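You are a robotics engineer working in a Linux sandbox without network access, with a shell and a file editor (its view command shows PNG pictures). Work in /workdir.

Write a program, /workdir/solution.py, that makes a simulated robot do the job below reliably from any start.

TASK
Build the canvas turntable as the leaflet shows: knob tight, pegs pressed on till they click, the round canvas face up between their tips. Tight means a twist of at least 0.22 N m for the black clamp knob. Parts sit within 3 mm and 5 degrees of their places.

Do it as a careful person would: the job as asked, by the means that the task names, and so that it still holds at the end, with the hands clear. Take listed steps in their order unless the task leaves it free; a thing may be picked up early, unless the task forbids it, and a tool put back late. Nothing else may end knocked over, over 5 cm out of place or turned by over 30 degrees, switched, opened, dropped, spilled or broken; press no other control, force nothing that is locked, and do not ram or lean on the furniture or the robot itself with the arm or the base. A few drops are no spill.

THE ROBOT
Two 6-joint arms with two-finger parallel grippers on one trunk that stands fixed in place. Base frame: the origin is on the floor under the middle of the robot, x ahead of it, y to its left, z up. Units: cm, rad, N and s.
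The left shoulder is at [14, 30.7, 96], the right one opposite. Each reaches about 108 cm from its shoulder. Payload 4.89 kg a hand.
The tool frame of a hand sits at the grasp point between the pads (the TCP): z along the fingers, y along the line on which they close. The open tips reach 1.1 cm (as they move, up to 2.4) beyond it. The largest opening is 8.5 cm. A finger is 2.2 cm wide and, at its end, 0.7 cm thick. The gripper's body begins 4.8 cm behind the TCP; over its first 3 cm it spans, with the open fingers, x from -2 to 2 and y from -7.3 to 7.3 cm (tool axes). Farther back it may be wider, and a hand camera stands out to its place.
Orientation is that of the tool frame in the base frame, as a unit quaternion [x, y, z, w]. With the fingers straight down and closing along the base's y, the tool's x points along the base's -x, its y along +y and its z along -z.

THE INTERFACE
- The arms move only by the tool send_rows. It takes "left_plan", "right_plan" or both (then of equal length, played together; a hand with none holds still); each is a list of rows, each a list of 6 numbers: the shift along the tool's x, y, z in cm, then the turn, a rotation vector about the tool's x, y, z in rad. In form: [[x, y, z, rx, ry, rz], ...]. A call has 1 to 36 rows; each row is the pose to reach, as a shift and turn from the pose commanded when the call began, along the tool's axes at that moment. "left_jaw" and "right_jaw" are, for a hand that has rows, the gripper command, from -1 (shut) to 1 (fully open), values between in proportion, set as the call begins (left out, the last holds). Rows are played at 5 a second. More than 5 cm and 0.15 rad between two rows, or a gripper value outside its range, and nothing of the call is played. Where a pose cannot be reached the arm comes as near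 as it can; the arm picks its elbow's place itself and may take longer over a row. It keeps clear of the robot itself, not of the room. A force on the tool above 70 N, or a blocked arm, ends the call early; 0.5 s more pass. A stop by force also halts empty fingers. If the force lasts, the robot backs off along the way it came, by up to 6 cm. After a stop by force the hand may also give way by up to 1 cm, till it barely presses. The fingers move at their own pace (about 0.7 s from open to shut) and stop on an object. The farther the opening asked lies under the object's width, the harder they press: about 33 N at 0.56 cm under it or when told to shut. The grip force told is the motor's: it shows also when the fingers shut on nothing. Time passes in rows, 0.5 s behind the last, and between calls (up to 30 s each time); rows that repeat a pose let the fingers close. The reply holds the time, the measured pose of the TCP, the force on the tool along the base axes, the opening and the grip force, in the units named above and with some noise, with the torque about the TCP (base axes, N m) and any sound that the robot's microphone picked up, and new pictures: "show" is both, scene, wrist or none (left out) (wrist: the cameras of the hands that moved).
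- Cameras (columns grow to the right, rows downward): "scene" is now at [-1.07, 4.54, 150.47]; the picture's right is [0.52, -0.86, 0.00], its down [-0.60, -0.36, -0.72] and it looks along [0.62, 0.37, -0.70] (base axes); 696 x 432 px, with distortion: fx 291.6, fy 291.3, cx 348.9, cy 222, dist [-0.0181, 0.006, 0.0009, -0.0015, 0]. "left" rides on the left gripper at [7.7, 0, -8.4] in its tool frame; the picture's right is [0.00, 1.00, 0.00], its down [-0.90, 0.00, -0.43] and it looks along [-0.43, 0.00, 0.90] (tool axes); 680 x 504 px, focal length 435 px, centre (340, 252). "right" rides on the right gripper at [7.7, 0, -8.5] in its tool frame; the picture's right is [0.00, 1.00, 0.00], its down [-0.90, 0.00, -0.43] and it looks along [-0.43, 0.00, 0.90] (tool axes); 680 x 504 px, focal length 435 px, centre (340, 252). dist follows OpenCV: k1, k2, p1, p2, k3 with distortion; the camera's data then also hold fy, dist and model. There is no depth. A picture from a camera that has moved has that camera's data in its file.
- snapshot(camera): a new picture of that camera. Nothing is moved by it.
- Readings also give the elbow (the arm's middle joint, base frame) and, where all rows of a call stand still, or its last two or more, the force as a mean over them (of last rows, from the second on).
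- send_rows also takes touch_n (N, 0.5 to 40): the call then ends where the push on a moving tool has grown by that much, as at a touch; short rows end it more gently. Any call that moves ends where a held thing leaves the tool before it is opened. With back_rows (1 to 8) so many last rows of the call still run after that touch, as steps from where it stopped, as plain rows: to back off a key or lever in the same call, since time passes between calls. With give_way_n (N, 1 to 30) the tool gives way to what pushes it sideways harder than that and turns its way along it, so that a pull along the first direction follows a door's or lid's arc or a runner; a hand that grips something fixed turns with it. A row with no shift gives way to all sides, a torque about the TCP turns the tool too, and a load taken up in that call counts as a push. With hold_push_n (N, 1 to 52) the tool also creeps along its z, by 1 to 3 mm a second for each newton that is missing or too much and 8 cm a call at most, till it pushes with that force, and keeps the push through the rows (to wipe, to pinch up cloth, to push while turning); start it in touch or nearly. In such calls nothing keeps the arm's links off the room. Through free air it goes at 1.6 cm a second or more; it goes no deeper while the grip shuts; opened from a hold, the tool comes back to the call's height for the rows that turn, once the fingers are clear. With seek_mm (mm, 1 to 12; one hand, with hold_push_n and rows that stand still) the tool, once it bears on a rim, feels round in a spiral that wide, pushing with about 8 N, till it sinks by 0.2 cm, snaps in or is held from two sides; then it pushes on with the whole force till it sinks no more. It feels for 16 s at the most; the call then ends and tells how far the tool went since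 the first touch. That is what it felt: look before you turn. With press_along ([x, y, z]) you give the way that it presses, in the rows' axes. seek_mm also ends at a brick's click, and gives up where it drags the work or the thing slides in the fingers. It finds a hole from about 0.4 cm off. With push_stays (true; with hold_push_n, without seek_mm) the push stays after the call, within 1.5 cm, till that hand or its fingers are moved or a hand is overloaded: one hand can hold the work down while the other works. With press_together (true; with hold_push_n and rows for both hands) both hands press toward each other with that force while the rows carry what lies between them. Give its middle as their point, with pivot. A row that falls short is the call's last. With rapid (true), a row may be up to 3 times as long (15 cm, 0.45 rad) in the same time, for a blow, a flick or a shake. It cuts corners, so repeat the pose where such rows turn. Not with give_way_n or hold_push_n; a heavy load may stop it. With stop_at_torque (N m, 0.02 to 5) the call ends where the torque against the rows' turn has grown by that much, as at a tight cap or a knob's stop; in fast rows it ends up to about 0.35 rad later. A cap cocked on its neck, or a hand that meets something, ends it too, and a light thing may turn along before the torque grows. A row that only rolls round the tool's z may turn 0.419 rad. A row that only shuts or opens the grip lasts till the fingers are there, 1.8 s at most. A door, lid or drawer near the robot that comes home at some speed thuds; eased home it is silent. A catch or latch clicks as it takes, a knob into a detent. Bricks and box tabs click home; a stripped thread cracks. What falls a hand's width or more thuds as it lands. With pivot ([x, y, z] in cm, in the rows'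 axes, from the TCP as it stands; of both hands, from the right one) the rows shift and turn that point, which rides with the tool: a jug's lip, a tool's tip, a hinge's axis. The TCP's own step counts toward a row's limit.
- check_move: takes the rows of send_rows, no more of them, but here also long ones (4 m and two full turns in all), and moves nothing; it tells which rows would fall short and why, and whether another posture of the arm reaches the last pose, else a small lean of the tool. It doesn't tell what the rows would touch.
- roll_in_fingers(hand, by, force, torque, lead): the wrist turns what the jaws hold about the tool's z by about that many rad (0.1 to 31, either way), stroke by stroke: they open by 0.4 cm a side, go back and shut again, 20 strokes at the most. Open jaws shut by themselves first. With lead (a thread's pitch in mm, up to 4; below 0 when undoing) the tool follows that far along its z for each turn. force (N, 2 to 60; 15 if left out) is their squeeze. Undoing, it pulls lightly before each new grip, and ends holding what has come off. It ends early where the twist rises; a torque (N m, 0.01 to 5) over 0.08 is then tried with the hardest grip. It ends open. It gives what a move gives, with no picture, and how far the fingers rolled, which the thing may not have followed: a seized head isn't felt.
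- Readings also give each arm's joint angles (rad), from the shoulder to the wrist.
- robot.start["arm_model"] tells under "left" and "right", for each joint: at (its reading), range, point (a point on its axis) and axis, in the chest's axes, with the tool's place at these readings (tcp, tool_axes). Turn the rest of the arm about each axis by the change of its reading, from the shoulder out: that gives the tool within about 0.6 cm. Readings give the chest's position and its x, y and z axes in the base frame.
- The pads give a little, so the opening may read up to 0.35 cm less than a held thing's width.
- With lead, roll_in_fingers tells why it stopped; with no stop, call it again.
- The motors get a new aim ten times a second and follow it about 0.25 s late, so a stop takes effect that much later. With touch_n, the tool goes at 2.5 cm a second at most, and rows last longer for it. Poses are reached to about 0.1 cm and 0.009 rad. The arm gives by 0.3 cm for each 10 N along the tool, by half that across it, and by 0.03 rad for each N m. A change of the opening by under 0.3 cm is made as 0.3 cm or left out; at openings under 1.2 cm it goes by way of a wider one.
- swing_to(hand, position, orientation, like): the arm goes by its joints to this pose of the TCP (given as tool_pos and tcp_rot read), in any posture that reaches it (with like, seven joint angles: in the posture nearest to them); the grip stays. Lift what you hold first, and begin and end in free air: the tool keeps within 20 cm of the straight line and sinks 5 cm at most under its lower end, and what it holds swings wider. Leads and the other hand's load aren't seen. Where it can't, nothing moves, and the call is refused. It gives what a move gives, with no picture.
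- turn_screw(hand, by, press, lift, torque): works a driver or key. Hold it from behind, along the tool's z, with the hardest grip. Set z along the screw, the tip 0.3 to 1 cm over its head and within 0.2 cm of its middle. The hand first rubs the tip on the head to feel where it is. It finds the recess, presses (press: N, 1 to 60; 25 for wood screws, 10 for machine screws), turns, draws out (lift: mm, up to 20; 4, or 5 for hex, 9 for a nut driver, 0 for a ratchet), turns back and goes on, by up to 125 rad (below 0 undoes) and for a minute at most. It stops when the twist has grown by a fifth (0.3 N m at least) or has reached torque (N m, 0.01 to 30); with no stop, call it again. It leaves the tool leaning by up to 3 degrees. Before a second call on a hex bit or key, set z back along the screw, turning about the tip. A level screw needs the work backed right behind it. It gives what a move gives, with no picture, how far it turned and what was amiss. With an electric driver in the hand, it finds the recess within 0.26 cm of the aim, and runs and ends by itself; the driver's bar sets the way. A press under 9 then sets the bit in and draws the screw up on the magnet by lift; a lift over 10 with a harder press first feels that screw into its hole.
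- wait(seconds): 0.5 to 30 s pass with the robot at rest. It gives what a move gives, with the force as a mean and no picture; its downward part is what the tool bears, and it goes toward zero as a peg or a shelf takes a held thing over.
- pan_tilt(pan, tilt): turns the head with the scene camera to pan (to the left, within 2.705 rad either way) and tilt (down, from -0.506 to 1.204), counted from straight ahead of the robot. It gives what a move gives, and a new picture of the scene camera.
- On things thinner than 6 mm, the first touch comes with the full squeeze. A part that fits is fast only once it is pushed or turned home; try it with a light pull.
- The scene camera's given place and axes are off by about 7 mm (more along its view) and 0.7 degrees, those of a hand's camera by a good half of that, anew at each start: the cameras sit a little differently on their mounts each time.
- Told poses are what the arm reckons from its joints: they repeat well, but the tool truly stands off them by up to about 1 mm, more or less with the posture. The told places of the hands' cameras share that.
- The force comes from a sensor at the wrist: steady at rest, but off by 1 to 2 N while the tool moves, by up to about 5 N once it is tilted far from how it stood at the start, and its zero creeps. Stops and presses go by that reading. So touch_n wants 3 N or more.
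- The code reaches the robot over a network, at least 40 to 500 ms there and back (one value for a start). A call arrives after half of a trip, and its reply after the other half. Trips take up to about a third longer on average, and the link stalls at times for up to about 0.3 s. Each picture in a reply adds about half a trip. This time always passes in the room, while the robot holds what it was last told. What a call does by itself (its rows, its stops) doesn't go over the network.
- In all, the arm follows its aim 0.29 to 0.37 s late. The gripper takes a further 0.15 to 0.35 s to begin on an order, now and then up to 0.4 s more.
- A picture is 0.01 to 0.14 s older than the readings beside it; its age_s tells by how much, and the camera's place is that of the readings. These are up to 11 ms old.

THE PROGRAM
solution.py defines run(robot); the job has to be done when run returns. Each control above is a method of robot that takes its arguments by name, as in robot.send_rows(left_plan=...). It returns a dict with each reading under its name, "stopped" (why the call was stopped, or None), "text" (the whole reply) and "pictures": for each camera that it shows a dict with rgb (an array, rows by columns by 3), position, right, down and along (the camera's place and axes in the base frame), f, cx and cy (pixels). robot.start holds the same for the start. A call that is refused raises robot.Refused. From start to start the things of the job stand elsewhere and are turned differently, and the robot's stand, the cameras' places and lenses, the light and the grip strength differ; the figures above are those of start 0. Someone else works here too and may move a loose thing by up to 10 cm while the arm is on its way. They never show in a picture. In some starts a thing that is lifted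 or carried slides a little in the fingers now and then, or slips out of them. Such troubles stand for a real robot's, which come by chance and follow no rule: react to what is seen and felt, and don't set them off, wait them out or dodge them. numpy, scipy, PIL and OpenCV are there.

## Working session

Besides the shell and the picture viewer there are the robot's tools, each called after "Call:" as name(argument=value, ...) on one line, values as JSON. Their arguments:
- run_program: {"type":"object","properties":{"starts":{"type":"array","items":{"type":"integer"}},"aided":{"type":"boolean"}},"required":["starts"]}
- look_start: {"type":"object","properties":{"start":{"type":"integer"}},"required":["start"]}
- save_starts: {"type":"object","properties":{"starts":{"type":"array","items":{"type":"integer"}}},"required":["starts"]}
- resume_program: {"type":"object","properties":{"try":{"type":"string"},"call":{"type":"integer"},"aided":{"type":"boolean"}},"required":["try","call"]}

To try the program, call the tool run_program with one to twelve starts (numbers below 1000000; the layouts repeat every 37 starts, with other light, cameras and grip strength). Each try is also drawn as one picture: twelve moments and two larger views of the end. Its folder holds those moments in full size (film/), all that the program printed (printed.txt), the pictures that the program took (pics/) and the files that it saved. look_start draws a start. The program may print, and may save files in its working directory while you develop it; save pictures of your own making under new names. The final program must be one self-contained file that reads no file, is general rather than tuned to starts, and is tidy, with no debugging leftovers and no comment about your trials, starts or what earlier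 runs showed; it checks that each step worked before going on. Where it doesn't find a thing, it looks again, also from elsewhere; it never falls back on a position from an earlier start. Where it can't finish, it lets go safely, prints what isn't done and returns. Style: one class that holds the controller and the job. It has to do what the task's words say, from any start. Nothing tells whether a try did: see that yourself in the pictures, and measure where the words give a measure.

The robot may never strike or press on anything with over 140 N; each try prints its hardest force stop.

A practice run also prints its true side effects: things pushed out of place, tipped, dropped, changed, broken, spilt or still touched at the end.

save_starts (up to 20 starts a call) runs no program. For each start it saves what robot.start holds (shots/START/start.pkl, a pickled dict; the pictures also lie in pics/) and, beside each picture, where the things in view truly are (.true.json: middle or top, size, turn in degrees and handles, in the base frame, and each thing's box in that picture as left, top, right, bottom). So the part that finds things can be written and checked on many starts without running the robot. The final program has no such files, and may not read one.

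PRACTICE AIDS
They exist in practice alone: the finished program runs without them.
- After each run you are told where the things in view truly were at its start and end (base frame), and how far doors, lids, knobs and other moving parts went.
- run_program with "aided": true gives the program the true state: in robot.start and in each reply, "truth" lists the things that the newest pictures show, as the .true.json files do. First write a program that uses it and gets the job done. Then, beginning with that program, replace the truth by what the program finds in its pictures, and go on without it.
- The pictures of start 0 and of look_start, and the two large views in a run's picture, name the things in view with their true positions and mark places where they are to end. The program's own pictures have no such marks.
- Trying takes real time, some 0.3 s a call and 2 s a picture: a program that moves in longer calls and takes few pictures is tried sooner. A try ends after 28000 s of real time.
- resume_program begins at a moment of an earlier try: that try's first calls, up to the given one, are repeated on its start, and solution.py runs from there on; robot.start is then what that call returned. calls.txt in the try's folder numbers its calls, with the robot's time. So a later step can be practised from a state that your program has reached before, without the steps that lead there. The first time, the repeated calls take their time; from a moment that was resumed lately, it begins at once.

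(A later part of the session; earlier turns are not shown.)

```bash
cd /workdir; sed -n 1,520p src/b_job.py
```

```text
def camera_mount(views):
    """The camera's true pose as seen from its told one, from several views of the laid-out arms."""
    marks = np.array([[x, y, 0.8] for x in (-2.5, 4.0) for y in (-0.8, 0.8)])
    rest, mount, error = PARTS["arm"].rest, np.eye(4), np.inf
    for _ in range(2):
        arms, sightings = [], []
        for view in views:
            view.camera = view.told @ mount
            for _, pose in detect(view, "arm", rest):
                same = [i for i, arm in enumerate(arms) if gap(arm[:3, 3], pose[:3, 3]) < 1.6
                        and abs(wrap(yaw_of(arm) - yaw_of(pose))) < 0.1]
                if not same:
                    arms.append(pose)
                sightings.append((view, (same or [len(arms) - 1])[0],
                                  project(view, carry(pose, marks))))
        if len(sightings) < len(arms) + len(views):
            break

        def misses(values):
            terms = [values[:3] / 2, values[3:6] / 0.035]
            for view, index, pixels in sightings:
                view.camera = view.told @ nudged(np.eye(4), values[:6])
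                x, y, yaw = values[6 + 3 * index:9 + 3 * index]
                terms.append((project(view, carry(upright((x, y, rest), yaw), marks)) - pixels).ravel())
            return np.concatenate(terms)

        guess = np.r_[np.zeros(6), np.ravel([(*arm[:2, 3], yaw_of(arm)) for arm in arms])]
        solved = least_squares(misses, guess, loss="soft_l1", f_scale=0.4, x_scale="jac")
        mount, error = nudged(np.eye(4), solved.x[:6]), np.median(np.abs(solved.fun[6:]))
    return mount, error


# --------------------------------------------------------------------------------------------- job

STEPS = ("washer", "bearing", "platter") + 4 * ("arm",) + ("ring", "knob") + 4 * ("peg",) + ("canvas",)
KNOB_TWIST, KNOB_HEIGHT, THREAD_PITCH = 0.34, 83.2, 0.125
CROSSWISE = -0.4  # A part whose axis has a larger cosine with the fingers can't be stood up.
ARM_SPAN, WALL = 80.5, 22.5  # How far the wrist may go from the shoulder, and to the left of the rails.
STILL = [0.0] * 6


def hold_for(name, pose, axes):
    """How fingers with these axes hold a part: by its sides as usual, or in one of the other ways."""
    along, _, up = np.abs(axes[:, 1] @ pose[:3, :3])
    if name in ("arm", "peg") and up > 0.7:
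        return ARM_FACES if name == "arm" else PEG_ENDS
    return ARM_STUD if name == "arm" and along > 0.5 else PARTS[name].hold


def middle_of(name, pose):
    return carry(pose, PARTS[name].hold.middle)


def row_of(step):
    rotation = Rotation.from_matrix(step[:3, :3]).as_rotvec()
    return np.r_[step[:3, 3], rotation * (np.linalg.norm(rotation) > 1e-4)]


class TurntableBuilder:
    """Moves the two arms, keeps track of what the camera has seen, and builds the turntable."""

    def __init__(self, robot):
        self.robot = robot
        self.tools, self.clicked = {}, False
        self.held = self.lost = None
        self.wall = WALL
        self.take(robot.start)
        self.offset = robot.start["pictures"]["left"]["position"] - carry(self.tool, CAMERA_PLACE)
        self.mount = np.eye(4)
        self.bases = {hand: np.array(robot.start["arm_model"][hand]["point"][0], float)
                      for hand in self.tools}
        self.shoulder = self.bases["left"] + robot.start["chest position"]
        self.to_do = list(STEPS)
        self.loose = {name: [] for name in STEPS}
        self.stand = None
        self.pieces = [("foot", 0.0, 0.0, 0.0)]
        self.steadying = False
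        self.rack = self.rails = self.homes = None
        self.blocked = []
        self.idle_force = 0.0
        self.canvas_aim = np.zeros(3)

    # Moving

    @property
    def tool(self):
        return self.tools["left"]

    def take(self, reply):
        """Notes the readings of a reply; interrupts the work if they show that a part is lost."""
        self.reading = reply
        self.clicked |= any(line.startswith("heard") and ("snap" in line or "click" in line)
                            for line in reply["text"].splitlines())
        self.wall -= 2 * ("left forearm leant" in reply["text"])
        for hand in ("left", "right"):
            self.tools[hand] = pose_of(reply[hand + "_tool_pos"],
                                       Rotation.from_quat(reply[hand + "_tcp_rot"]).as_matrix())
        if self.held and (self.shut_past(self.held.hold) or "left the tool" in str(reply.get("stopped"))):
            name, self.lost, self.held = self.held.name, self.tool @ self.held.grip, None
            raise InterruptedError(f"The {name} slipped from the fingers.")

    def shut_past(self, hold):
        """Whether the fingers are too close together to have a part by this hold."""
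        return self.reading["left_opening"] < max(hold.width - 0.6, 0.12)

    def send(self, rows, hand="left", opening=None, **options):
        """Plays rows; tells whether the call was stopped."""
        options[hand + "_plan"] = [[float(value) for value in row] for row in rows]
        if opening is not None:
            options[hand + "_jaw"] = float(np.clip(opening / 4.25 - 1, -1, 1))
        self.take(self.robot.send_rows(**options))
        return bool(self.reading["stopped"])

    def play(self, path, hand="left", opening=None, **options):
        """Takes a hand through the poses in as few calls as may be; tells whether it was stopped."""
        while path:
            back, rows = np.linalg.inv(self.tools[hand]), []
            path = stretch(self.tools[hand], path[0], 4.5)[:-1] + path
            while path and len(rows) < 36 and (not rows or np.linalg.norm(rows[-1][3:]) < 2.9):
                rows.append(row_of(back @ path[0]))
                path = path[1:]
            if self.send(rows, hand, opening, **options):
                return True
        return False

    def move(self, goal, step=4.0, hand="left", opening=None, **options):
        """A straight move that comes to rest at its goal; tells whether it was stopped."""
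        path = stretch(self.tools[hand], goal, step) + [goal] * 2
        return self.play(path, hand, opening, **options)

    def set_opening(self, opening, hand="left"):
        self.send([STILL], hand, opening)

    def easy_heading(self, point):
        """The heading at which the left wrist is in the middle of its range over this point."""
        x, y = point[:2] - self.bases["left"][:2]
        return np.arctan2(y, x) + np.arcsin(13.3 / max(np.hypot(x, y), 20))

    def wrist_turn(self, point, heading):
        return wrap(heading - self.easy_heading(point))

    def hand_at(self, tool, opening):
        return hand_balls(tool, opening, unit(self.easy_heading(backed(tool, 24.2)[:3, 3]) + np.pi / 2))

    def overreach(self, tool):
        """The level shift by which a tool pose lies beyond the left arm's reach or too near the wall."""
        wrist = self.hand_at(tool, 0)[-3:, :3]
        x, y, z = wrist[-1] - self.shoulder
        shift = max(np.hypot(x, y) - np.sqrt(ARM_SPAN ** 2 - z ** 2), 0) * unit(np.arctan2(y, x))
        if self.rails is not None:
            leftmost = carry(np.linalg.inv(self.rails), wrist)[:, 1].max()
            shift += max(leftmost - self.wall, 0) * self.rails[:3, 1]
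        return shift

    def way_to(self, goal, back=5):
        """The path over everything to a fingers-down pose, the way round that the wrist allows."""
        start = self.tool
        reach = max(self.held.grip[2, 3] + 0.5, 2.4) if self.held else 2.4
        level = max(81.8, self.top_height()) + 2.2 + reach
        if gap(start[:3, 3], goal[:3, 3]) < 1.0 and min(tilt_of(start), tilt_of(goal)) > 3:
            level = min(level, max(start[2, 3], goal[2, 3]))
        joints = self.reading["left_joint angles"]
        now = joints[6] - joints[0]
        now += wrap(yaw_of(start) + np.pi - now)
        then = self.easy_heading(goal[:3, 3]) + self.wrist_turn(goal[:3, 3], yaw_of(goal) + np.pi)
        (out, up), (near, over) = way_up(start, level, back), way_up(goal, level)
        path = (stretch(start, out, 3) + stretch(out, up, 3) + stretch(up, over, 4, then - now)
                + stretch(over, near, 3) + stretch(near, goal, 3) + [goal] * 2)
        return [pose_of(-self.overreach(pose)) @ pose for pose in path]

    def can_reach(self, goal):
        """Whether the left arm gets to a pose; the robot is asked if the fingers lean there."""
        if goal[2, 2] < -0.95:
            return True
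        rows = [row_of(np.linalg.inv(self.tool) @ pose).tolist() for pose in self.way_to(goal)[::-3][::-1]]
        return "fall short" not in self.robot.check_move(left_plan=rows[-36:])["text"]

    def travel(self, goal, opening=None, **options):
        """Goes over everything to a fingers-down pose; tells whether it got there.

        A leaning hand that the arm can't draw back any farther rises from where it is.
        """
        self.fingers_down_again()
        back = 5
        for _ in range(3):
            start, path = self.tool, self.way_to(goal, back)
            if (self.play(path, opening=opening, **options)
                    or np.linalg.norm(self.reading["left_ft_force"]) > 15
                    or np.linalg.norm(self.tool[:3, 3] - path[-1][:3, 3]) < 0.8):
                break
            back = 5 * (np.linalg.norm(self.tool[:3, 3] - start[:3, 3]) > 1)
        return np.linalg.norm(self.tool[:3, 3] - goal[:3, 3]) < 0.8

    def swing(self, goal, posture):
        self.take(self.robot.swing_to(
            hand="left", position=goal[:3, 3].tolist(), like=posture,
            orientation=Rotation.from_matrix(goal[:3, :3]).as_quat().tolist()))

    def push(self, force, rows=5, goal=None, **options):
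        """Presses straight down with this force, and makes a small step to a goal meanwhile."""
        row = STILL if goal is None else row_of(np.linalg.inv(self.tool) @ goal)
        self.send([row] * rows, hold_push_n=force, press_along=(-UP @ self.tool[:3, :3]).tolist(), **options)

    def ease_off(self):
        """Takes away the push that the arm's spring still holds."""
        for _ in range(4):
            force = self.reading["left_ft_force"][2] - self.idle_force
            if force < 2.5:
                break
            self.play([raised(self.tool, 0.032 * force)] * 3)

    def park_right_hand(self):
        goal = pose_of(self.bases["right"] + (36, 20, 108), fingers_down(0))
        self.move(goal, hand="right")

    # Seeing

    def look(self):
        picture = self.robot.snapshot(camera="left")["pictures"]["left"]
        view = view_of(picture, self.offset, self.mount, self.reading["left_opening"])
        self.tools["left"] = view.tool
        return view

    def built(self, pieces=None):
        """The model of the turntable so far, in the frame of its stand."""
        return joined(*((PARTS[name].shape, *place) for name, *place in pieces or self.pieces))

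    def has(self, name):
        return sum(piece[0] == name for piece in self.pieces)

    def top_height(self):
        return TABLE + max(post[4] for post in self.built().posts) + (1.0 if self.has("peg") else 0.2)

    def in_work_zone(self, pose):
        """Whether this lies beside or before the foot, and not toward the leaflet behind it."""
        foot = self.stand[:3, 3]
        outward = unit(np.arctan2(foot[1], foot[0]))
        return (pose[:3, 3] - foot) @ outward < 19 and gap(pose[:3, 3], foot) < 56

    def before_table(self, pose):
        """Whether this lies well before both boards, where the table has ended."""
        return (np.linalg.inv(self.rack) @ pose)[0, 3] < -27 and (np.linalg.inv(self.rails) @ pose)[0, 3] < -11

    def missing(self, name):
        return len(self.loose[name]) < self.to_do.count(name)

    def record(self, view, wanted=None, hints=()):
        """Brings the places of the loose parts up to date with a picture."""
        before = list(view.blockers)
        for name in set(self.to_do):
            part = PARTS[name]
            if wanted and name != wanted and part.face[1] > 5:
                continue
            view.blockers = before + [(self.built(), self.stand)]
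            if self.rack is not None and name != "canvas":
                view.blockers += [(RACK, self.rack)]
                view.blockers += [(PARTS["canvas"].shape, pose) for pose in self.loose["canvas"]]
            heights = {part.rest, BOARD, TABLE} if name == wanted else {part.rest}
            found = sorted((entry for height in heights for entry in detect(view, name, height)),
                           key=lambda entry: -entry[0])
            circle = np.array([(part.face[1] + 3 * (name == "arm")) * unit(angle) + part.face[2] * UP
                               for angle in np.arange(0, 6.28, 0.4)])
            unseen = [pose for pose in self.loose[name] if not in_sight(view, carry(pose, circle)).all()]
            self.loose[name] = []
            self.note(name, [pose for _, pose in found] + unseen)
            if name == wanted and self.missing(name):
                self.note(name, self.askew(view, name, hints)[:1])
        view.blockers = before

    def askew(self, view, name, hints):
        """Poses of a part of this kind that isn't yet known and doesn't lie as it was laid out."""
        known = [(kind, pose) for kind, places in self.loose.items() for pose in places]
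        known += [(piece[0], self.place_of(piece)) for piece in self.pieces if piece[0] == name]
        known = [(PARTS[kind].shape, pose) for kind, pose in known if PARTS[kind].face[1] < 5]
        return [pose for pose in detect_askew(view, name, known, list(hints))
                if self.in_work_zone(pose) and not self.before_table(pose)]

    def note(self, name, poses):
        for pose in poses:
            if self.in_work_zone(pose) and all(gap(pose[:3, 3], other[:3, 3]) > 2.1
                                               for other in self.loose[name]):
                self.loose[name].append(pose)

    def forget(self, name, pose):
        self.loose[name] = [other for other in self.loose[name] if gap(other[:3, 3], pose[:3, 3]) > 2]

    def overlook(self, point):
        """A picture from high above a point of the table."""
        heading = np.arctan2(point[1], point[0])
        self.travel(viewpoint(np.r_[point[:2], TABLE], heading, 46, 5, -0.2), opening=8.5)
        return self.look()

    def spots_round(self, point):
        """Spots over the table, beside a point and before it, as the robot sees it."""
        outward = np.arctan2(point[1], point[0])
        return [point + ahead * unit(outward) + aside * unit(outward + np.pi / 2) for ahead, aside in
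                ((-2, -22), (-2, 24), (0, 0), (-14, 0), (-12, -36), (-12, 36), (8, 14), (6, -12))]

    def find_foot(self):
        """Looks for the foot where the head faces the table, and round there."""
        scene = self.robot.start["pictures"]["scene"]
        eye, along = np.asarray(scene["position"]), np.asarray(scene["along"])
        aim = eye + along * (TABLE - eye[2]) / along[2]
        aim[:2] *= min(1, 80 / np.hypot(*aim[:2]))
        for spot in [aim] + self.spots_round(aim):
            found = detect(self.overlook(spot), "foot", TABLE)
            if found:
                self.stand = upright(np.r_[found[0][1][:2, 3], TABLE])
                return
        raise RuntimeError("the foot isn't to be seen")

    def survey(self):
        """Finds all parts from above, and calibrates the camera on the arms."""
        views = []
        for spot in self.spots_round(self.stand[:3, 3]):
            views.append(self.overlook(spot))
            self.record(views[-1])
            if all(len(places) >= STEPS.count(name) for name, places in self.loose.items()):
                break
        if len(self.loose["arm"]) < 2 or not self.loose["peg"] or not self.loose["canvas"]:
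            raise RuntimeError("the parts aren't to be seen")
        self.calibrate()
        for view in views:
            view.camera = view.told @ self.mount
            self.record(view)
        pegs = np.median([pose[:3, 3] for pose in self.loose["peg"]], 0)
        canvas = self.loose["canvas"][0][:3, 3]
        self.rack = upright(np.r_[canvas[:2], TABLE], np.arctan2(*(canvas - pegs)[1::-1]))
        arms = [carry(pose, (0.9, 0, 0)) for pose in self.loose["arm"]]
        lengthwise = yaw_of(self.rack) + np.median([wrap(yaw_of(pose) - yaw_of(self.rack), np.pi)
                                                    for pose in self.loose["arm"]])
        self.rails = upright(np.r_[np.median(arms, 0)[:2], TABLE], lengthwise)
        self.homes = {name: list(places) for name, places in self.loose.items()}

    def calibrate(self):
        middle = np.median([pose[:3, 3] for pose in self.loose["arm"]], 0)
        for attempt in range(2):
            views = []
            for swing, height, aside in ((0, 30, -9), (1.3, 32, 0), (2.5, 21, 0), (0.2, 17, 0),
                                         (-1.3, 24, 0), (-2.5, 30, -9)):
                heading = self.easy_heading(middle) + swing - 0.2 * attempt
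                point = middle + aside * unit(heading + np.pi / 2)
                self.travel(viewpoint(point, heading, height, 0.27 * height))
                views.append(self.look())
            self.mount, error = camera_mount(views)
            if error < 0.8:
                return
        raise RuntimeError("the hand camera can't be calibrated")

    def follow(self, view, wide=False):
        """Measures where the turntable stands and how its platter is turned; tells whether it could."""
        spins = self.has("platter")
        shape = self.built(self.pieces[3:] if spins else None)
        twist = 0.1 if spins else 0.0
        guesses = [self.stand]
        if wide:
            name = "platter" if spins else "foot"
            height = PARTS[name].seat or TABLE
            guesses += [upright(np.r_[guess[:2, 3], TABLE], yaw_of(self.stand))
                        for guess in round_guesses(view, name, height)[:3]]
        best, support = None, 0.55
        for guess in guesses:
            if wide and spins:
                guess = best_turn(view, shape, sweep(view, shape, guess, [0.6, 0.6, 0, 0, 0, 0]),
                                  2 * np.pi if self.has("arm") else np.pi / 2)
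            pose = sweep(view, shape, guess, [0.7 - 4 * twist] * 2 + [0, 0, 0, twist])
            pose, share = fit(view, shape, pose, [1, 1, 0, 0, 0, twist])
            if share > support:
                best, support = pose, share
        if best is not None:
            self.stand = best
        return best is not None

    def shows(self, view, piece):
        """1 if the picture shows this piece in its place, -1 if it shows the place empty, else 0."""
        part, pose = PARTS[piece[0]], self.place_of(piece)
        if not in_sight(view, carry(pose, [part.face[2] * UP]))[0]:
            return 0
        return np.sign(match(view, part.shape, sweep(view, part.shape, pose, [0.2, 0.2, 0, 0, 0, 0])) - 0.42)

    def settle_quarter(self, view):
        """Takes the platter's quarter turn that puts its arms or pegs where they show; tells if it is clear."""
        pieces = [piece for piece in self.pieces if piece[0] == ("peg" if self.has("peg") else "arm")]
        if not pieces:
            return True
        seen = [self.shows(view, (*pieces[0][:3], row)) for row in ROWS]
        taken = np.isin(ROWS, [piece[3] for piece in pieces])
        votes = [np.roll(taken, quarters) @ seen for quarters in range(4)]
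        self.stand = self.stand @ upright((0, 0, 0), QUARTERS[np.argmax(votes)])
        return seen.count(0) < 2

    def look_at_turntable(self, heading, aim=(0, 0, 0)):
        """Looks at the turntable, and at the held part; gives the picture once the platter rests."""
        height = 22 if self.has("platter") else 20
        ahead = -0.3 if self.held and self.held.name == "platter" else 5
        doubtful = False
        for attempt in range(6):
            point = carry(self.stand, 0.5 * np.asarray(aim))
            point[2] = 81.2 if self.has("platter") else 78.4
            if attempt in (2, 4):
                self.travel(viewpoint(point, heading + 0.3 * attempt - 0.9, 40, 2 * ahead - 1))
            else:
                self.travel(viewpoint(point, heading, height, ahead))
            view, before = self.look(), self.stand
            view.blockers += [(PARTS[name].shape, pose) for name, places in self.loose.items()
                              for pose in places if gap(pose[:3, 3], self.stand[:3, 3]) < 10]
            if self.held:
                self.measure_grip(view)
            if self.follow(view) or self.follow(view, wide=True):
                clear = self.settle_quarter(view)
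                spin = abs(wrap(yaw_of(before) - yaw_of(self.stand)))
                doubtful = (doubtful or spin > 0.3) and not clear and attempt < 2
                if (attempt not in (2, 4) and not doubtful and spin < 0.04
                        and gap(before[:3, 3], self.stand[:3, 3]) < 1.5):
                    return view
        raise RuntimeError("the turntable isn't to be seen at rest")

    def measure_grip(self, view):
        """Measures how the held part sits between the fingers; tells whether it could."""
        held = self.held
        shape, expected = PARTS[held.name].shape, view.tool @ held.grip
        twist = 0.02 if held.name in ("arm", "platter") else 0.0
        if held.name == "canvas":
            free = [0, 0, 0.1, 0.005, 0.005, 0]
            flat = view.tool @ self.canvas_grip(held.grip[:3, 3])
            pose = sweep(view, CANVAS_RIM, flat, [0, 0, 0.25, 0.008, 0.008, 0])
            pose = between_ends(view, fit(view, CANVAS_RIM, pose, free)[0])
            pose, support = fit(view, CANVAS_RIM, pose, free)
            sure = support > 0.25
        else:
            free = [0.5, 0.2, 0.5, 0.01, 0.1, twist]
            pose = sweep(view, shape, expected, [0.4, 0.2, 0, 0, 0, 0])
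            pose, _ = fit(view, shape, pose, [0.5, 0.2, 0, 0, 0, twist])
            slid, support = fit(view, shape, pose, free)
            change = np.linalg.inv(pose) @ slid
            if abs(change[2, 3]) > 0.14 or tilt_of(change) > 0.045:
                pose = slid
            for tilts in ([0.0], np.linspace(-0.6, 0.6, 13)):
                for tilt in tilts if support < 0.6 else ():
                    trial = turned(expected, tilt * expected[:3, 1], carry(expected, held.hold.middle))
                    trial = sweep(view, shape, trial, [1.2, 0, 0.9, 0, 0, 0])
                    trial, share = fit(view, shape, trial, free)
                    if share > support + 0.03:
                        pose, support = trial, share
            sure = support > 0.4
        if sure:
            held.grip = np.linalg.inv(view.tool) @ pose
        view.blockers.append((shape, view.tool @ held.grip))
        return sure

    # Picking up

    def turn_of(self, pose):
        """Parts are taken from the turntable outward; one that lies askew off it waits for more room."""
        distance = gap(pose[:3, 3], self.stand[:3, 3])
        return tilt_of(pose) > 0.3 and distance > 12, distance

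    def beside_foot(self, point):
        return point[2] < 78 and 5 < gap(point, self.stand[:3, 3]) < 13

    def facing(self, point):
        """The heading for a look at a point; under the turntable's arms the camera sees from outside."""
        x, y, _ = self.stand[:3, 3] - point
        return np.arctan2(y, x) if self.beside_foot(point) else self.easy_heading(point)

    def peer(self, point, heading, height, ahead, opening=None):
        """A picture of a point from close by, with the fingers clear of the turntable."""
        goal = viewpoint(point, heading, height, 10 if self.beside_foot(point) else ahead)
        if gap(goal[:3, 3], self.stand[:3, 3]) < 17:
            goal[2, 3] = max(goal[2, 3], self.top_height() + 3)
        self.travel(goal, opening)
        return self.look()

    def find(self, name):
        """Looks at a loose part from close by, searching first for one that has gone astray."""
        part = PARTS[name]
        height, ahead = (29, 6.5) if part.face[1] > 5 else (21, 5.5)
        spots = self.spots_round(self.stand[:3, 3])
        point = self.homes[name][0][:3, 3] if self.homes[name] else self.rack[:3, 3]
        if self.lost is not None:
            point, self.lost = self.lost[:3, 3], None
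            spots = [point, point + (-9, 6, 0), point + (5, -10, 0)] + spots
        misses = 0
        while misses < 5:
            if self.missing(name) and spots:
                self.record(self.overlook(spots.pop(0)), name)
            elif self.loose[name]:
                pose = min(self.loose[name], key=self.turn_of)
                point = middle_of(name, pose) - part.hold.middle
                heading = self.facing(point) + (0, 0.7, -0.7, 1.4, -1.4)[misses]
                if name != "canvas" and tilt_of(pose) < 0.05 and not misses and not self.beside_foot(point):
                    heading = yaw_of(self.grasps(name, pose)[0][0]) + np.pi
                view = self.peer(point, heading, height, ahead, part.hold.span if name != "canvas" else 8.5)
                self.forget(name, pose)
                remembered = list(self.loose[name])
                self.record(view, name, [pose])
                for other in self.loose[name]:
                    if gap(middle_of(name, other), point) < 3 and all(other is not old for old in remembered):
                        return self.settled(view, name, other)
                spots, misses = [point] + spots, misses + 1
            elif part.face[1] < 5 and gap(point, self.rack[:3, 3]) < 20 and self.shift_canvas():
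                spots = [carry(self.rack, (-10, 0, 0))]
            else:
                break
        raise LookupError(f"The {name} isn't to be found.")

    def settled(self, view, name, pose):
        """A part's pose measured again; one that doesn't lie as it was laid out takes a second picture."""
        part = PARTS[name]
        best = levelled(view, name, pose, part.rest)
        self.forget(name, pose)
        if (tilt_of(pose) > 0.07 or abs(pose[2, 3] - part.rest) > 0.7
                or all(gap(best[:3, 3], home[:3, 3]) > 0.6 for home in self.homes[name])):
            view.blockers.append((self.built(), self.stand))
            point = middle_of(name, pose) - part.hold.middle
            guesses = [guess for guess in self.askew(view, name, [pose]) if gap(guess[:3, 3], point) < 6]
            heading = self.facing(point)
            heading -= np.copysign(0.8 if self.beside_foot(point) else 1.2,
```

```bash
cd /workdir; sed -n 520,860p src/b_job.py
```

```text
            heading -= np.copysign(0.8 if self.beside_foot(point) else 1.2,
                                   wrap(yaw_of(view.tool) + np.pi - heading))
            second = self.peer(point, heading, view.camera[2, 3] - point[2], 8)
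            second.blockers += view.blockers[1:]
            best = seen_twice(view, second, name, guesses[:5] + [pose])
        self.loose[name].append(best)
        return best

    def ranked(self, name, place, tools, openings, costs):
        """Tool poses at a part's place with the room on their way in, those that keep clear first."""
        things = [(self.built(), self.stand), (RACK, self.rack), (BOUNDS, self.rack), (RAILS, self.rails)]
        things += [(PARTS[kind].shape, pose) for kind, places in self.loose.items() for pose in places
                   if kind != name or gap(pose[:3, 3], place[:3, 3]) > 2]
        balls = np.array([[self.hand_at(backed(tool, back), opening) for back in (0, 2.5, 5, 8.5)]
                          for tool, opening in zip(tools, openings)])
        centres, radii = balls[..., :3].reshape(-1, 3), balls[..., 3].ravel()
        room = [distance_to(shape, carry(np.linalg.inv(pose), centres)) for shape, pose in things]
        room.append(np.where(radii > 0, centres[:, 2] - BOARD, 2))
        room.append(np.hypot(*(centres - self.bases["left"])[:, :2].T) - 6)
        room = (np.min(room, 0) - radii).reshape(len(tools), -1).min(1)
        worth = np.minimum(room, 2) - costs - 10 * (room < 0.15)
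        for index, tool in enumerate(tools):
            wrist = abs(self.wrist_turn(tool[:3, 3], yaw_of(tool) + np.pi))
            worth[index] -= 0.3 * wrist + 20 * (wrist > 2.75 - 0.5 * (np.pi - tilt_of(tool)))
            worth[index] -= 20 * self.overreach(backed(tool, 4)).any()
            for other in self.blocked:
                if gap(other[:3, 3], tool[:3, 3]) < 2 and abs(other[:3, 1] @ tool[:3, 1]) > 0.85:
                    worth[index] -= 1.5 + 1.5 * (other[:3, 0] @ tool[:3, 0] > 0.97)
        return [(tools[index], room[index]) for index in np.argsort(-worth, kind="stable")]

    def first_in_reach(self, choices):
        return next((choice for choice in choices if self.can_reach(backed(choice[0], 3.5))), choices[0])

    def grasp_at(self, name, pose, axes, along):
        """The tool pose with these axes that pinches the part and keeps the tips off the ground.

        Leaning fingers rise along the edge of their tips, so that their low corner meets a thin part.
        """
        hold = hold_for(name, pose, axes)
        tips = carry(pose, hold.middle + (along, 0, 0)) + hold.depth * axes[:, 2]
        lowest = extent(PARTS[name].shape, pose)[0][2]
        floor = max(lowest + (min(hold.tips, 0.08) if pose[2, 3] == PARTS[name].rest else 0.1),
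                    (BOARD if lowest > BOARD - 0.3 else TABLE) + 0.08)
        lift = max(floor - tips[2] + np.abs(axes[2, :2]) @ (1.1, hold.width / 2 + 1), 0)
        if abs(axes[2, 0]) > 0.3 and hold.depth < 0.6:
            slide = np.clip(lift / axes[2, 0], -0.85, 0.85) * axes[:, 0]
            tips, lift = tips + slide, lift - slide[2]
        return backed(pose_of(tips + lift * UP, axes), finger_reach(hold.width))

    def grasps(self, name, pose):
        """The ways to take a part, along its axis if that can be done, else leaning; the best first."""
        count = {"arm": 2, "platter": 4}.get(name, 24)
        if count == 24:
            way = np.arctan2(pose[2, 1], pose[2, 0]) if tilt_of(pose) > 0.02 else (
                self.easy_heading(pose[:3, 3]) - yaw_of(pose))
            pose = pose @ upright((0, 0, 0), way)
        ways = []
        for lean in (0, 0.6, -0.6, -0.8, -1.0)[:1 if name == "platter" else 5]:
            for heading in 2 * np.pi * np.arange(count) / count:
                axes = pose[:3, :3] @ fingers_down(heading, lean)
                if axes[2, 2] < -0.5:
                    ways.append((axes, 4 * (lean != 0) + abs(lean) + 5 * abs(axes[2, 1])))
        if name == "peg" and tilt_of(pose) > 1.2:
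            ways += [(fingers_down(np.arctan2(*pose[1::-1, 2]) + quarter, lean), 8 + abs(lean))
                     for quarter in QUARTERS for lean in (0, 0.5, -0.5, -0.8, -1.0)]
        if name == "arm" and tilt_of(pose) < 0.9:
            ways += [(pose[:3, :3] @ fingers_down(side * heading), 7) for side in (-1, 1)
                     for heading in (0.8, np.pi / 2, 2.3)]
        elif name == "arm":
            roll, leans = (-np.copysign(np.pi / 2, pose[2, 1]), (0,)) if on_edge(pose) else (np.pi, (0.7, -0.9))
            ways = [(pose[:3, :3] @ turn((roll, 0, 0)) @ fingers_down(heading, lean), 2 * (lean < 0))
                    for heading in (0, np.pi) for lean in leans]
        ways = ways or [(fingers_down(heading, lean), 10 * abs(unit(heading + np.pi / 2) @ pose[:3, 2]))
                        for heading in np.arange(0, 6.2, np.pi / 12) for lean in (0.65, -0.9)]
        ways = [(axes, along, cost + 5 * (along != 0)) for axes, cost in ways
                for along in ((0, -2.0, 3.4) if hold_for(name, pose, axes) is PARTS["arm"].hold else (0,))]
        return self.ranked(name, pose, [self.grasp_at(name, pose, axes, along) for axes, along, _ in ways],
                           [hold_for(name, pose, axes).span for axes, _, _ in ways],
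                           np.array([cost for _, _, cost in ways]))

    def grasp(self, name):
        """Closes the fingers on a loose part; tells whether it got that far."""
        part, pose = PARTS[name], self.find(name)
        goal, room = self.first_in_reach(self.grasps(name, pose))
        hold = hold_for(name, pose, goal[:3, :3])
        refusals = sum(gap(other[:3, 3], goal[:3, 3]) < 1 for other in self.blocked)
        if (room < 0.15 or refusals > 1) and self.make_room(name, pose):
            return False
        if name != "arm":
            pose = pose @ upright((0, 0, 0), yaw_of(np.linalg.inv(pose) @ goal) + np.pi)
        if self.travel(backed(goal, 3.5), hold.span - np.clip(0.6 - 2 * room, 0, 0.8),
                       **{"touch_n": 9} if room < 0.15 or pose[2, 3] != part.rest else {}):
            view = self.look()
            view.blockers += [(self.built(), self.stand), (RACK, self.rack)]
            slack = float(tilt_of(pose) > 0)
            seen = sweep(view, part.shape, pose, [0.3, 0.3, 0.3 * slack, 0, 0, 0])
            seen, support = fit(view, part.shape, seen, [1, 1, 0.3 * slack, 0.03 * slack, 0.03 * slack,
                                                         0.03 * (name in ("arm", "platter"))])
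            if support < 0.45:
                return False
            seen, tips = at_height(view, seen, pose[2, 3]), carry(goal, finger_reach(hold.width) * UP)
            goal = pose_of((carry(seen @ np.linalg.inv(pose), tips) - tips) * (1, 1, 0)) @ goal
            pose = seen
            if self.move(goal, 0.5, touch_n=5):
                self.move(backed(self.tool, 0.1))
        reached = np.linalg.norm(self.tool[:3, 3] - goal[:3, 3]) < 0.3 + 0.6 * hold.depth
        if reached:
            self.set_opening(0)
        if not reached or self.shut_past(hold):
            self.blocked.append(goal)
            self.move(backed(self.tool, 3.5))
            return False
        grip = np.linalg.inv(self.tool) @ pose
        grip[1, 3] -= carry(grip, hold.middle)[1]
        self.held = SimpleNamespace(name=name, grip=grip, hold=hold)
        self.forget(name, pose)
        return True

    def vacant(self, names, but=None):
        """The places where parts of these kinds were laid out and nothing lies now, but one part."""
        taken = [pose[:3, 3] for places in self.loose.values() for pose in places if pose is not but]
        return [home for name in names for home in self.homes[name]
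                if all(gap(home[:3, 3], point) > 3.5 for point in taken)]

    def room_along(self, name, pose):
        """The room, up to 1, for a grasp with which a part that lies so can be stood up."""
        tool, room = self.grasps(name, pose)[0]
        return min(room, 1) * (tool[:3, 2] @ pose[:3, 2] < CROSSWISE)

    def set_down(self):
        """Stands the held part on a vacant place to be taken anew.

        One that is held crosswise is laid there, or tipped as far toward face up as the hand can lean.
        """
        name, grip = self.held.name, self.held.grip
        crosswise = grip[2, 2] > CROSSWISE
        attitude = pose_of(axes=self.carried[:3, :3]) if crosswise else np.eye(4)
        homes = self.vacant([name] + ["bearing", "ring", "knob"] * int(crosswise)) or self.homes[name]
        if crosswise and (name == "arm" or grip[2, 2] > 0.5):
            way = np.cross(-grip[2, :3], UP)
            tilt = 0.82 if self.held.hold is ARM_FACES else 1.27 if name == "arm" else np.pi / 2
            attitude = pose_of(axes=turn(tilt * way / np.linalg.norm(way)))
            if name == "arm":
                homes = [self.rails @ upright((9, 0, BOARD - TABLE), np.pi / 2)]
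        step = np.pi if name == "arm" and not crosswise else np.pi / 12
        places = []
        for home, yaw in product(homes, np.arange(0, 6.28, step)):
            pose = home @ upright((0, 0, 0), yaw) @ attitude
            wanted, now = extent(PARTS[name].shape, home), extent(PARTS[name].shape, pose)
            shift = np.r_[np.mean(wanted, 0)[:2] - np.mean(now, 0)[:2], wanted[0][2] - now[0][2]]
            places.append(pose_of(shift) @ pose)
        costs = [-3 * self.room_along(name, place) if crosswise and name != "arm" else 0 for place in places]
        goal, _ = self.first_in_reach(self.ranked(name, self.stand, [self.holding(place) for place in places],
                                                  [self.held.hold.span] * len(places), np.array(costs)))
        self.travel(raised(goal, 3))
        self.move(raised(goal, -0.4), 0.3, touch_n=4)
        self.release()
        self.loose[name].append(goal @ grip)
        self.move(backed(self.tool, 5), 1.5)

    def make_room(self, name, pose):
        """Frees a part that the fingers can't get round; tells whether it tried."""
        if gap(pose[:3, 3], self.rack[:3, 3]) < 12 and self.shift_canvas():
            return True
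        part = PARTS[name]
        middle = np.mean(extent(part.shape, pose), 0)
        homes = self.vacant([name] if name == "arm" else ["bearing", "ring", "knob"], pose)
        ways = [(np.mean(extent(part.shape, home), 0) - middle) * (1, 1, 0) for home in homes]
        ways = [way for way in ways if np.linalg.norm(way) > 1]
        if (name in ("peg", "platter") or tilt_of(pose) > 0.1 or not ways
                or abs(pose[2, 3] - homes[0][2, 3]) > 0.3):
            return False
        way = min(ways, key=np.linalg.norm)
        way *= min(1, 8 / np.linalg.norm(way))
        heading = np.arctan2(-way[1], -way[0])
        axes = fingers_down(heading, 0.35)
        if name == "arm":
            axes = fingers_down(heading + np.pi * (abs(self.wrist_turn(middle, heading)) > 1.6))
        top = backed(pose_of(np.r_[middle[:2], pose[2, 3] + part.face[2]], axes), finger_reach(0))
        self.travel(backed(top, 2), opening=0)
        self.move(backed(top, -1), 0.3, touch_n=4)
        start = self.tool
        self.play(stretch(start, pose_of(way) @ start, 0.4), hold_push_n=5,
                  press_along=(-UP @ start[:3, :3]).tolist())
        self.move(backed(self.tool, 3), 1.0)
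        self.forget(name, pose)
        self.lost = self.tool
        return True

    def shift_canvas(self):
        """Slides the canvas along its rack, off what lies under it; tells whether it did."""
        if not self.loose["canvas"] or gap(self.loose["canvas"][0][:3, 3], self.rack[:3, 3]) > 2:
            return False
        start, end = (pose_of(carry(self.rack, (along, 0, 7.8)), fingers_down(yaw_of(self.rack)))
                      for along in (-10, -3.4))
        self.travel(raised(start, 2), opening=0)
        self.move(start, 0.5, touch_n=5)
        self.move(end, 0.4, touch_n=10)
        self.move(start, 1.5)
        self.loose["canvas"] = [upright(carry(self.rack, (5.3, 0, PARTS["canvas"].rest - TABLE)))]
        return True

    # Putting on

    def next_piece(self, name):
        """Where the next part of this kind belongs: (name, height, radius, bearing) on the stand."""
        radius = {"arm": ARM_RADIUS, "peg": STUD_RADIUS}.get(name, 0.0)
        taken = [piece[3] for piece in self.pieces if piece[0] == name]
        options = [(name, PARTS[name].seat - TABLE, radius, row)
                   for row in (ROWS if radius else [0.0]) if row not in taken]
        begun = [piece for piece in options if self.held and self.on_pin(piece)]
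        if name == "arm" and not begun:
            back = np.pi * (self.held.grip[0, 0] > 0)
            return min(options, key=lambda piece: abs(self.wrist_turn(
                self.stand[:3, 3], yaw_of(self.stand) + piece[3] + back)))
        return (begun + options)[0]

    def place_of(self, piece):
        """A piece's pose; a peg is turned along its arm, other round parts to a gap between two arms."""
        name, height, radius, bearing = piece
        yaw, between = yaw_of(self.stand) + bearing, self.gap_heading()
        yaw = {"arm": yaw, "peg": between + wrap(yaw - between, np.pi)}.get(name, between)
        return upright(carry(self.stand, radius * unit(bearing) + height * UP), yaw)

    def gap_heading(self):
        easy = self.easy_heading(self.stand[:3, 3])
        return easy + wrap(yaw_of(self.stand) - easy, np.pi / 2)

    def target(self, view, piece):
        """The pose at which the held part has to end; a peg goes by the arm that carries it."""
        seat = self.place_of(piece)
        if piece[0] == "peg":
            arm = self.place_of(("arm", PARTS["arm"].seat - TABLE, ARM_RADIUS, piece[3]))
            view.blockers.append((self.built([p for p in self.pieces if p[0] in ("ring", "knob")]),
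                                  self.stand))
            arm, support = fit(view, PARTS["arm"].shape, arm, [0.1, 0.1, 0, 0, 0, 0.02])
            if support > 0.5:
                seat[:2, 3] = carry(arm, [STUD_RADIUS - ARM_RADIUS, 0, 0])[:2]
        return seat

    def holding(self, pose):
        """The tool pose at which the held part has this pose."""
        return pose @ np.linalg.inv(self.held.grip)

    @property
    def carried(self):
        """The pose of the held part."""
        return self.tool @ self.held.grip

    def on_pin(self, piece):
        """Whether the held part is threaded over its pin."""
        now, seat = self.carried, self.place_of(piece)
        return (gap(now[:3, 3], seat[:3, 3]) < 0.4 and tilt_of(now) < 0.15
                and now[2, 3] < PARTS[piece[0]].pin + 0.1
                and (piece[0] != "arm" or abs(wrap(yaw_of(now) - yaw_of(seat))) < 0.15))

    def thread(self, piece):
        """Brings the held part over its pin and lowers it till it touches; tells whether it got there."""
        part = PARTS[piece[0]]
        heading = yaw_of(self.holding(self.place_of(piece))) + np.pi
        seat = self.target(self.look_at_turntable(heading, piece[2] * unit(piece[3])), piece)
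        for _ in range(3):
            if self.move(self.holding(raised(seat, part.pin + 0.5 - part.seat)), 2.5, touch_n=8):
                return False
            self.measure_grip(self.look())
            now = self.carried
            if gap(now[:3, 3], seat[:3, 3]) < 0.25 and tilt_of(now) < 0.03:
                break
        self.idle_force = self.reading["left_ft_force"][2]
        above = pose_of(np.r_[seat[:2, 3] - now[:2, 3], part.pin - now[2, 3]]) @ self.tool
        depths = np.r_[np.arange(-0.35, 0.6, 0.08), np.arange(0.7, part.pin - part.seat + 0.5, 0.25)]
        self.play([raised(above, -depth) for depth in depths], touch_n=4)
        return True

    def work_down(self, name):
        """Pushes, twists and wiggles the held part down its pin; tells whether it went all the way."""
        part = PARTS[name]
        enough = part.seat + {"washer": 0.5, "peg": 0.5}.get(name, 0.17)
        tries = [(10, 0, 0), (10, 0, 2), (10, 0, 4)]
        if name not in ("arm", "peg"):
            tries = [(5, 0, 0)] + 5 * [(5, 0.11, 0)] + [(8, 0, 2)] + 5 * [(8, -0.11, 0)] + [(10, 0, 4)]
        for force, twist, seek in tries:
            before = self.carried
            if before[2, 3] < enough:
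                break
            self.push(force, goal=turned(self.tool, twist * UP, before[:3, 3]) if twist else None,
                      **{"seek_mm": seek} if seek else {})
            if enough < self.carried[2, 3] < before[2, 3] - 0.3 and name != "peg":
                self.move(raised(self.tool, part.seat - 0.3 - self.carried[2, 3]), 0.25, touch_n=5)
        return (part.seat - 0.25 if name == "peg" else TABLE) < self.carried[2, 3] < enough

    def click_peg(self, piece):
        """Presses the held peg, leaning outward as the platter gives; tells whether it clicked.

        One that stays high has missed its stud.  The fingers slide down a peg's sides at the hardest
        push, which is therefore made on its shoulder.
        """
        peg, axes = self.carried, self.tool[:3, :3]
        lean, pivot = 0.03 * unit(yaw_of(self.stand) + piece[3] + np.pi / 2), np.r_[peg[:2, 3], 79.4]
        self.push(28, rows=6, goal=turned(self.tool, lean, pivot))
        if self.clicked or self.carried[2, 3] > PARTS["peg"].seat + 0.2:
            return self.clicked
        self.push(40, rows=6)
        if not self.clicked:
            self.ease_off()
            self.release()
            self.move(backed(pose_of(carry(peg, 4.2 * UP), axes), finger_reach(1.6)), 1.0)
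            self.set_opening(1.6)
            self.push(4, rows=6)
            self.set_opening(0)
            self.push(50, rows=10, goal=turned(self.tool, lean, pivot))
        return self.clicked

    def count_pegs(self):
        """Puts a peg whose stud is seen to be empty back among the things to do."""
        view = self.look_at_turntable(self.gap_heading())
        for piece in [piece for piece in self.pieces if piece[0] == "peg" and self.shows(view, piece) < 0]:
            self.pieces.remove(piece)
            self.to_do.insert(0, "peg")

    def level_platter(self):
        """Frees a platter that stays tilted from the pressing, by a light push on its highest peg."""
        shape = self.built(self.pieces[3:])
        pegs = [piece for piece in self.pieces if piece[0] == "peg"]
        for force in (4, 7, 10):
            view, pose = self.look_at_turntable(self.gap_heading()), self.stand
            for reaches in ((5, 4, 3, 2), (3, 2, 1.5, 1.5)):
                pose, _ = fit(view, shape, pose, [1, 1, 0.3, 0.03, 0.03, 0.05], reaches)
            if tilt_of(pose) < 0.014:
                break
            highest = self.place_of(max(pegs, key=lambda peg: pose[2, :3] @ unit(peg[3])))
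            top = backed(pose_of(carry(highest, 4.7 * UP), fingers_down(self.gap_heading())), finger_reach(0))
            self.travel(raised(top, 1), opening=0)
            self.move(raised(top, -0.8), 0.2, touch_n=force)
            self.move(raised(top, 2), 1.0)
            self.set_opening(3.8)

    def release(self):
        span, self.held = self.held.hold.span if self.held else 2.5, None
        self.set_opening(span)
```

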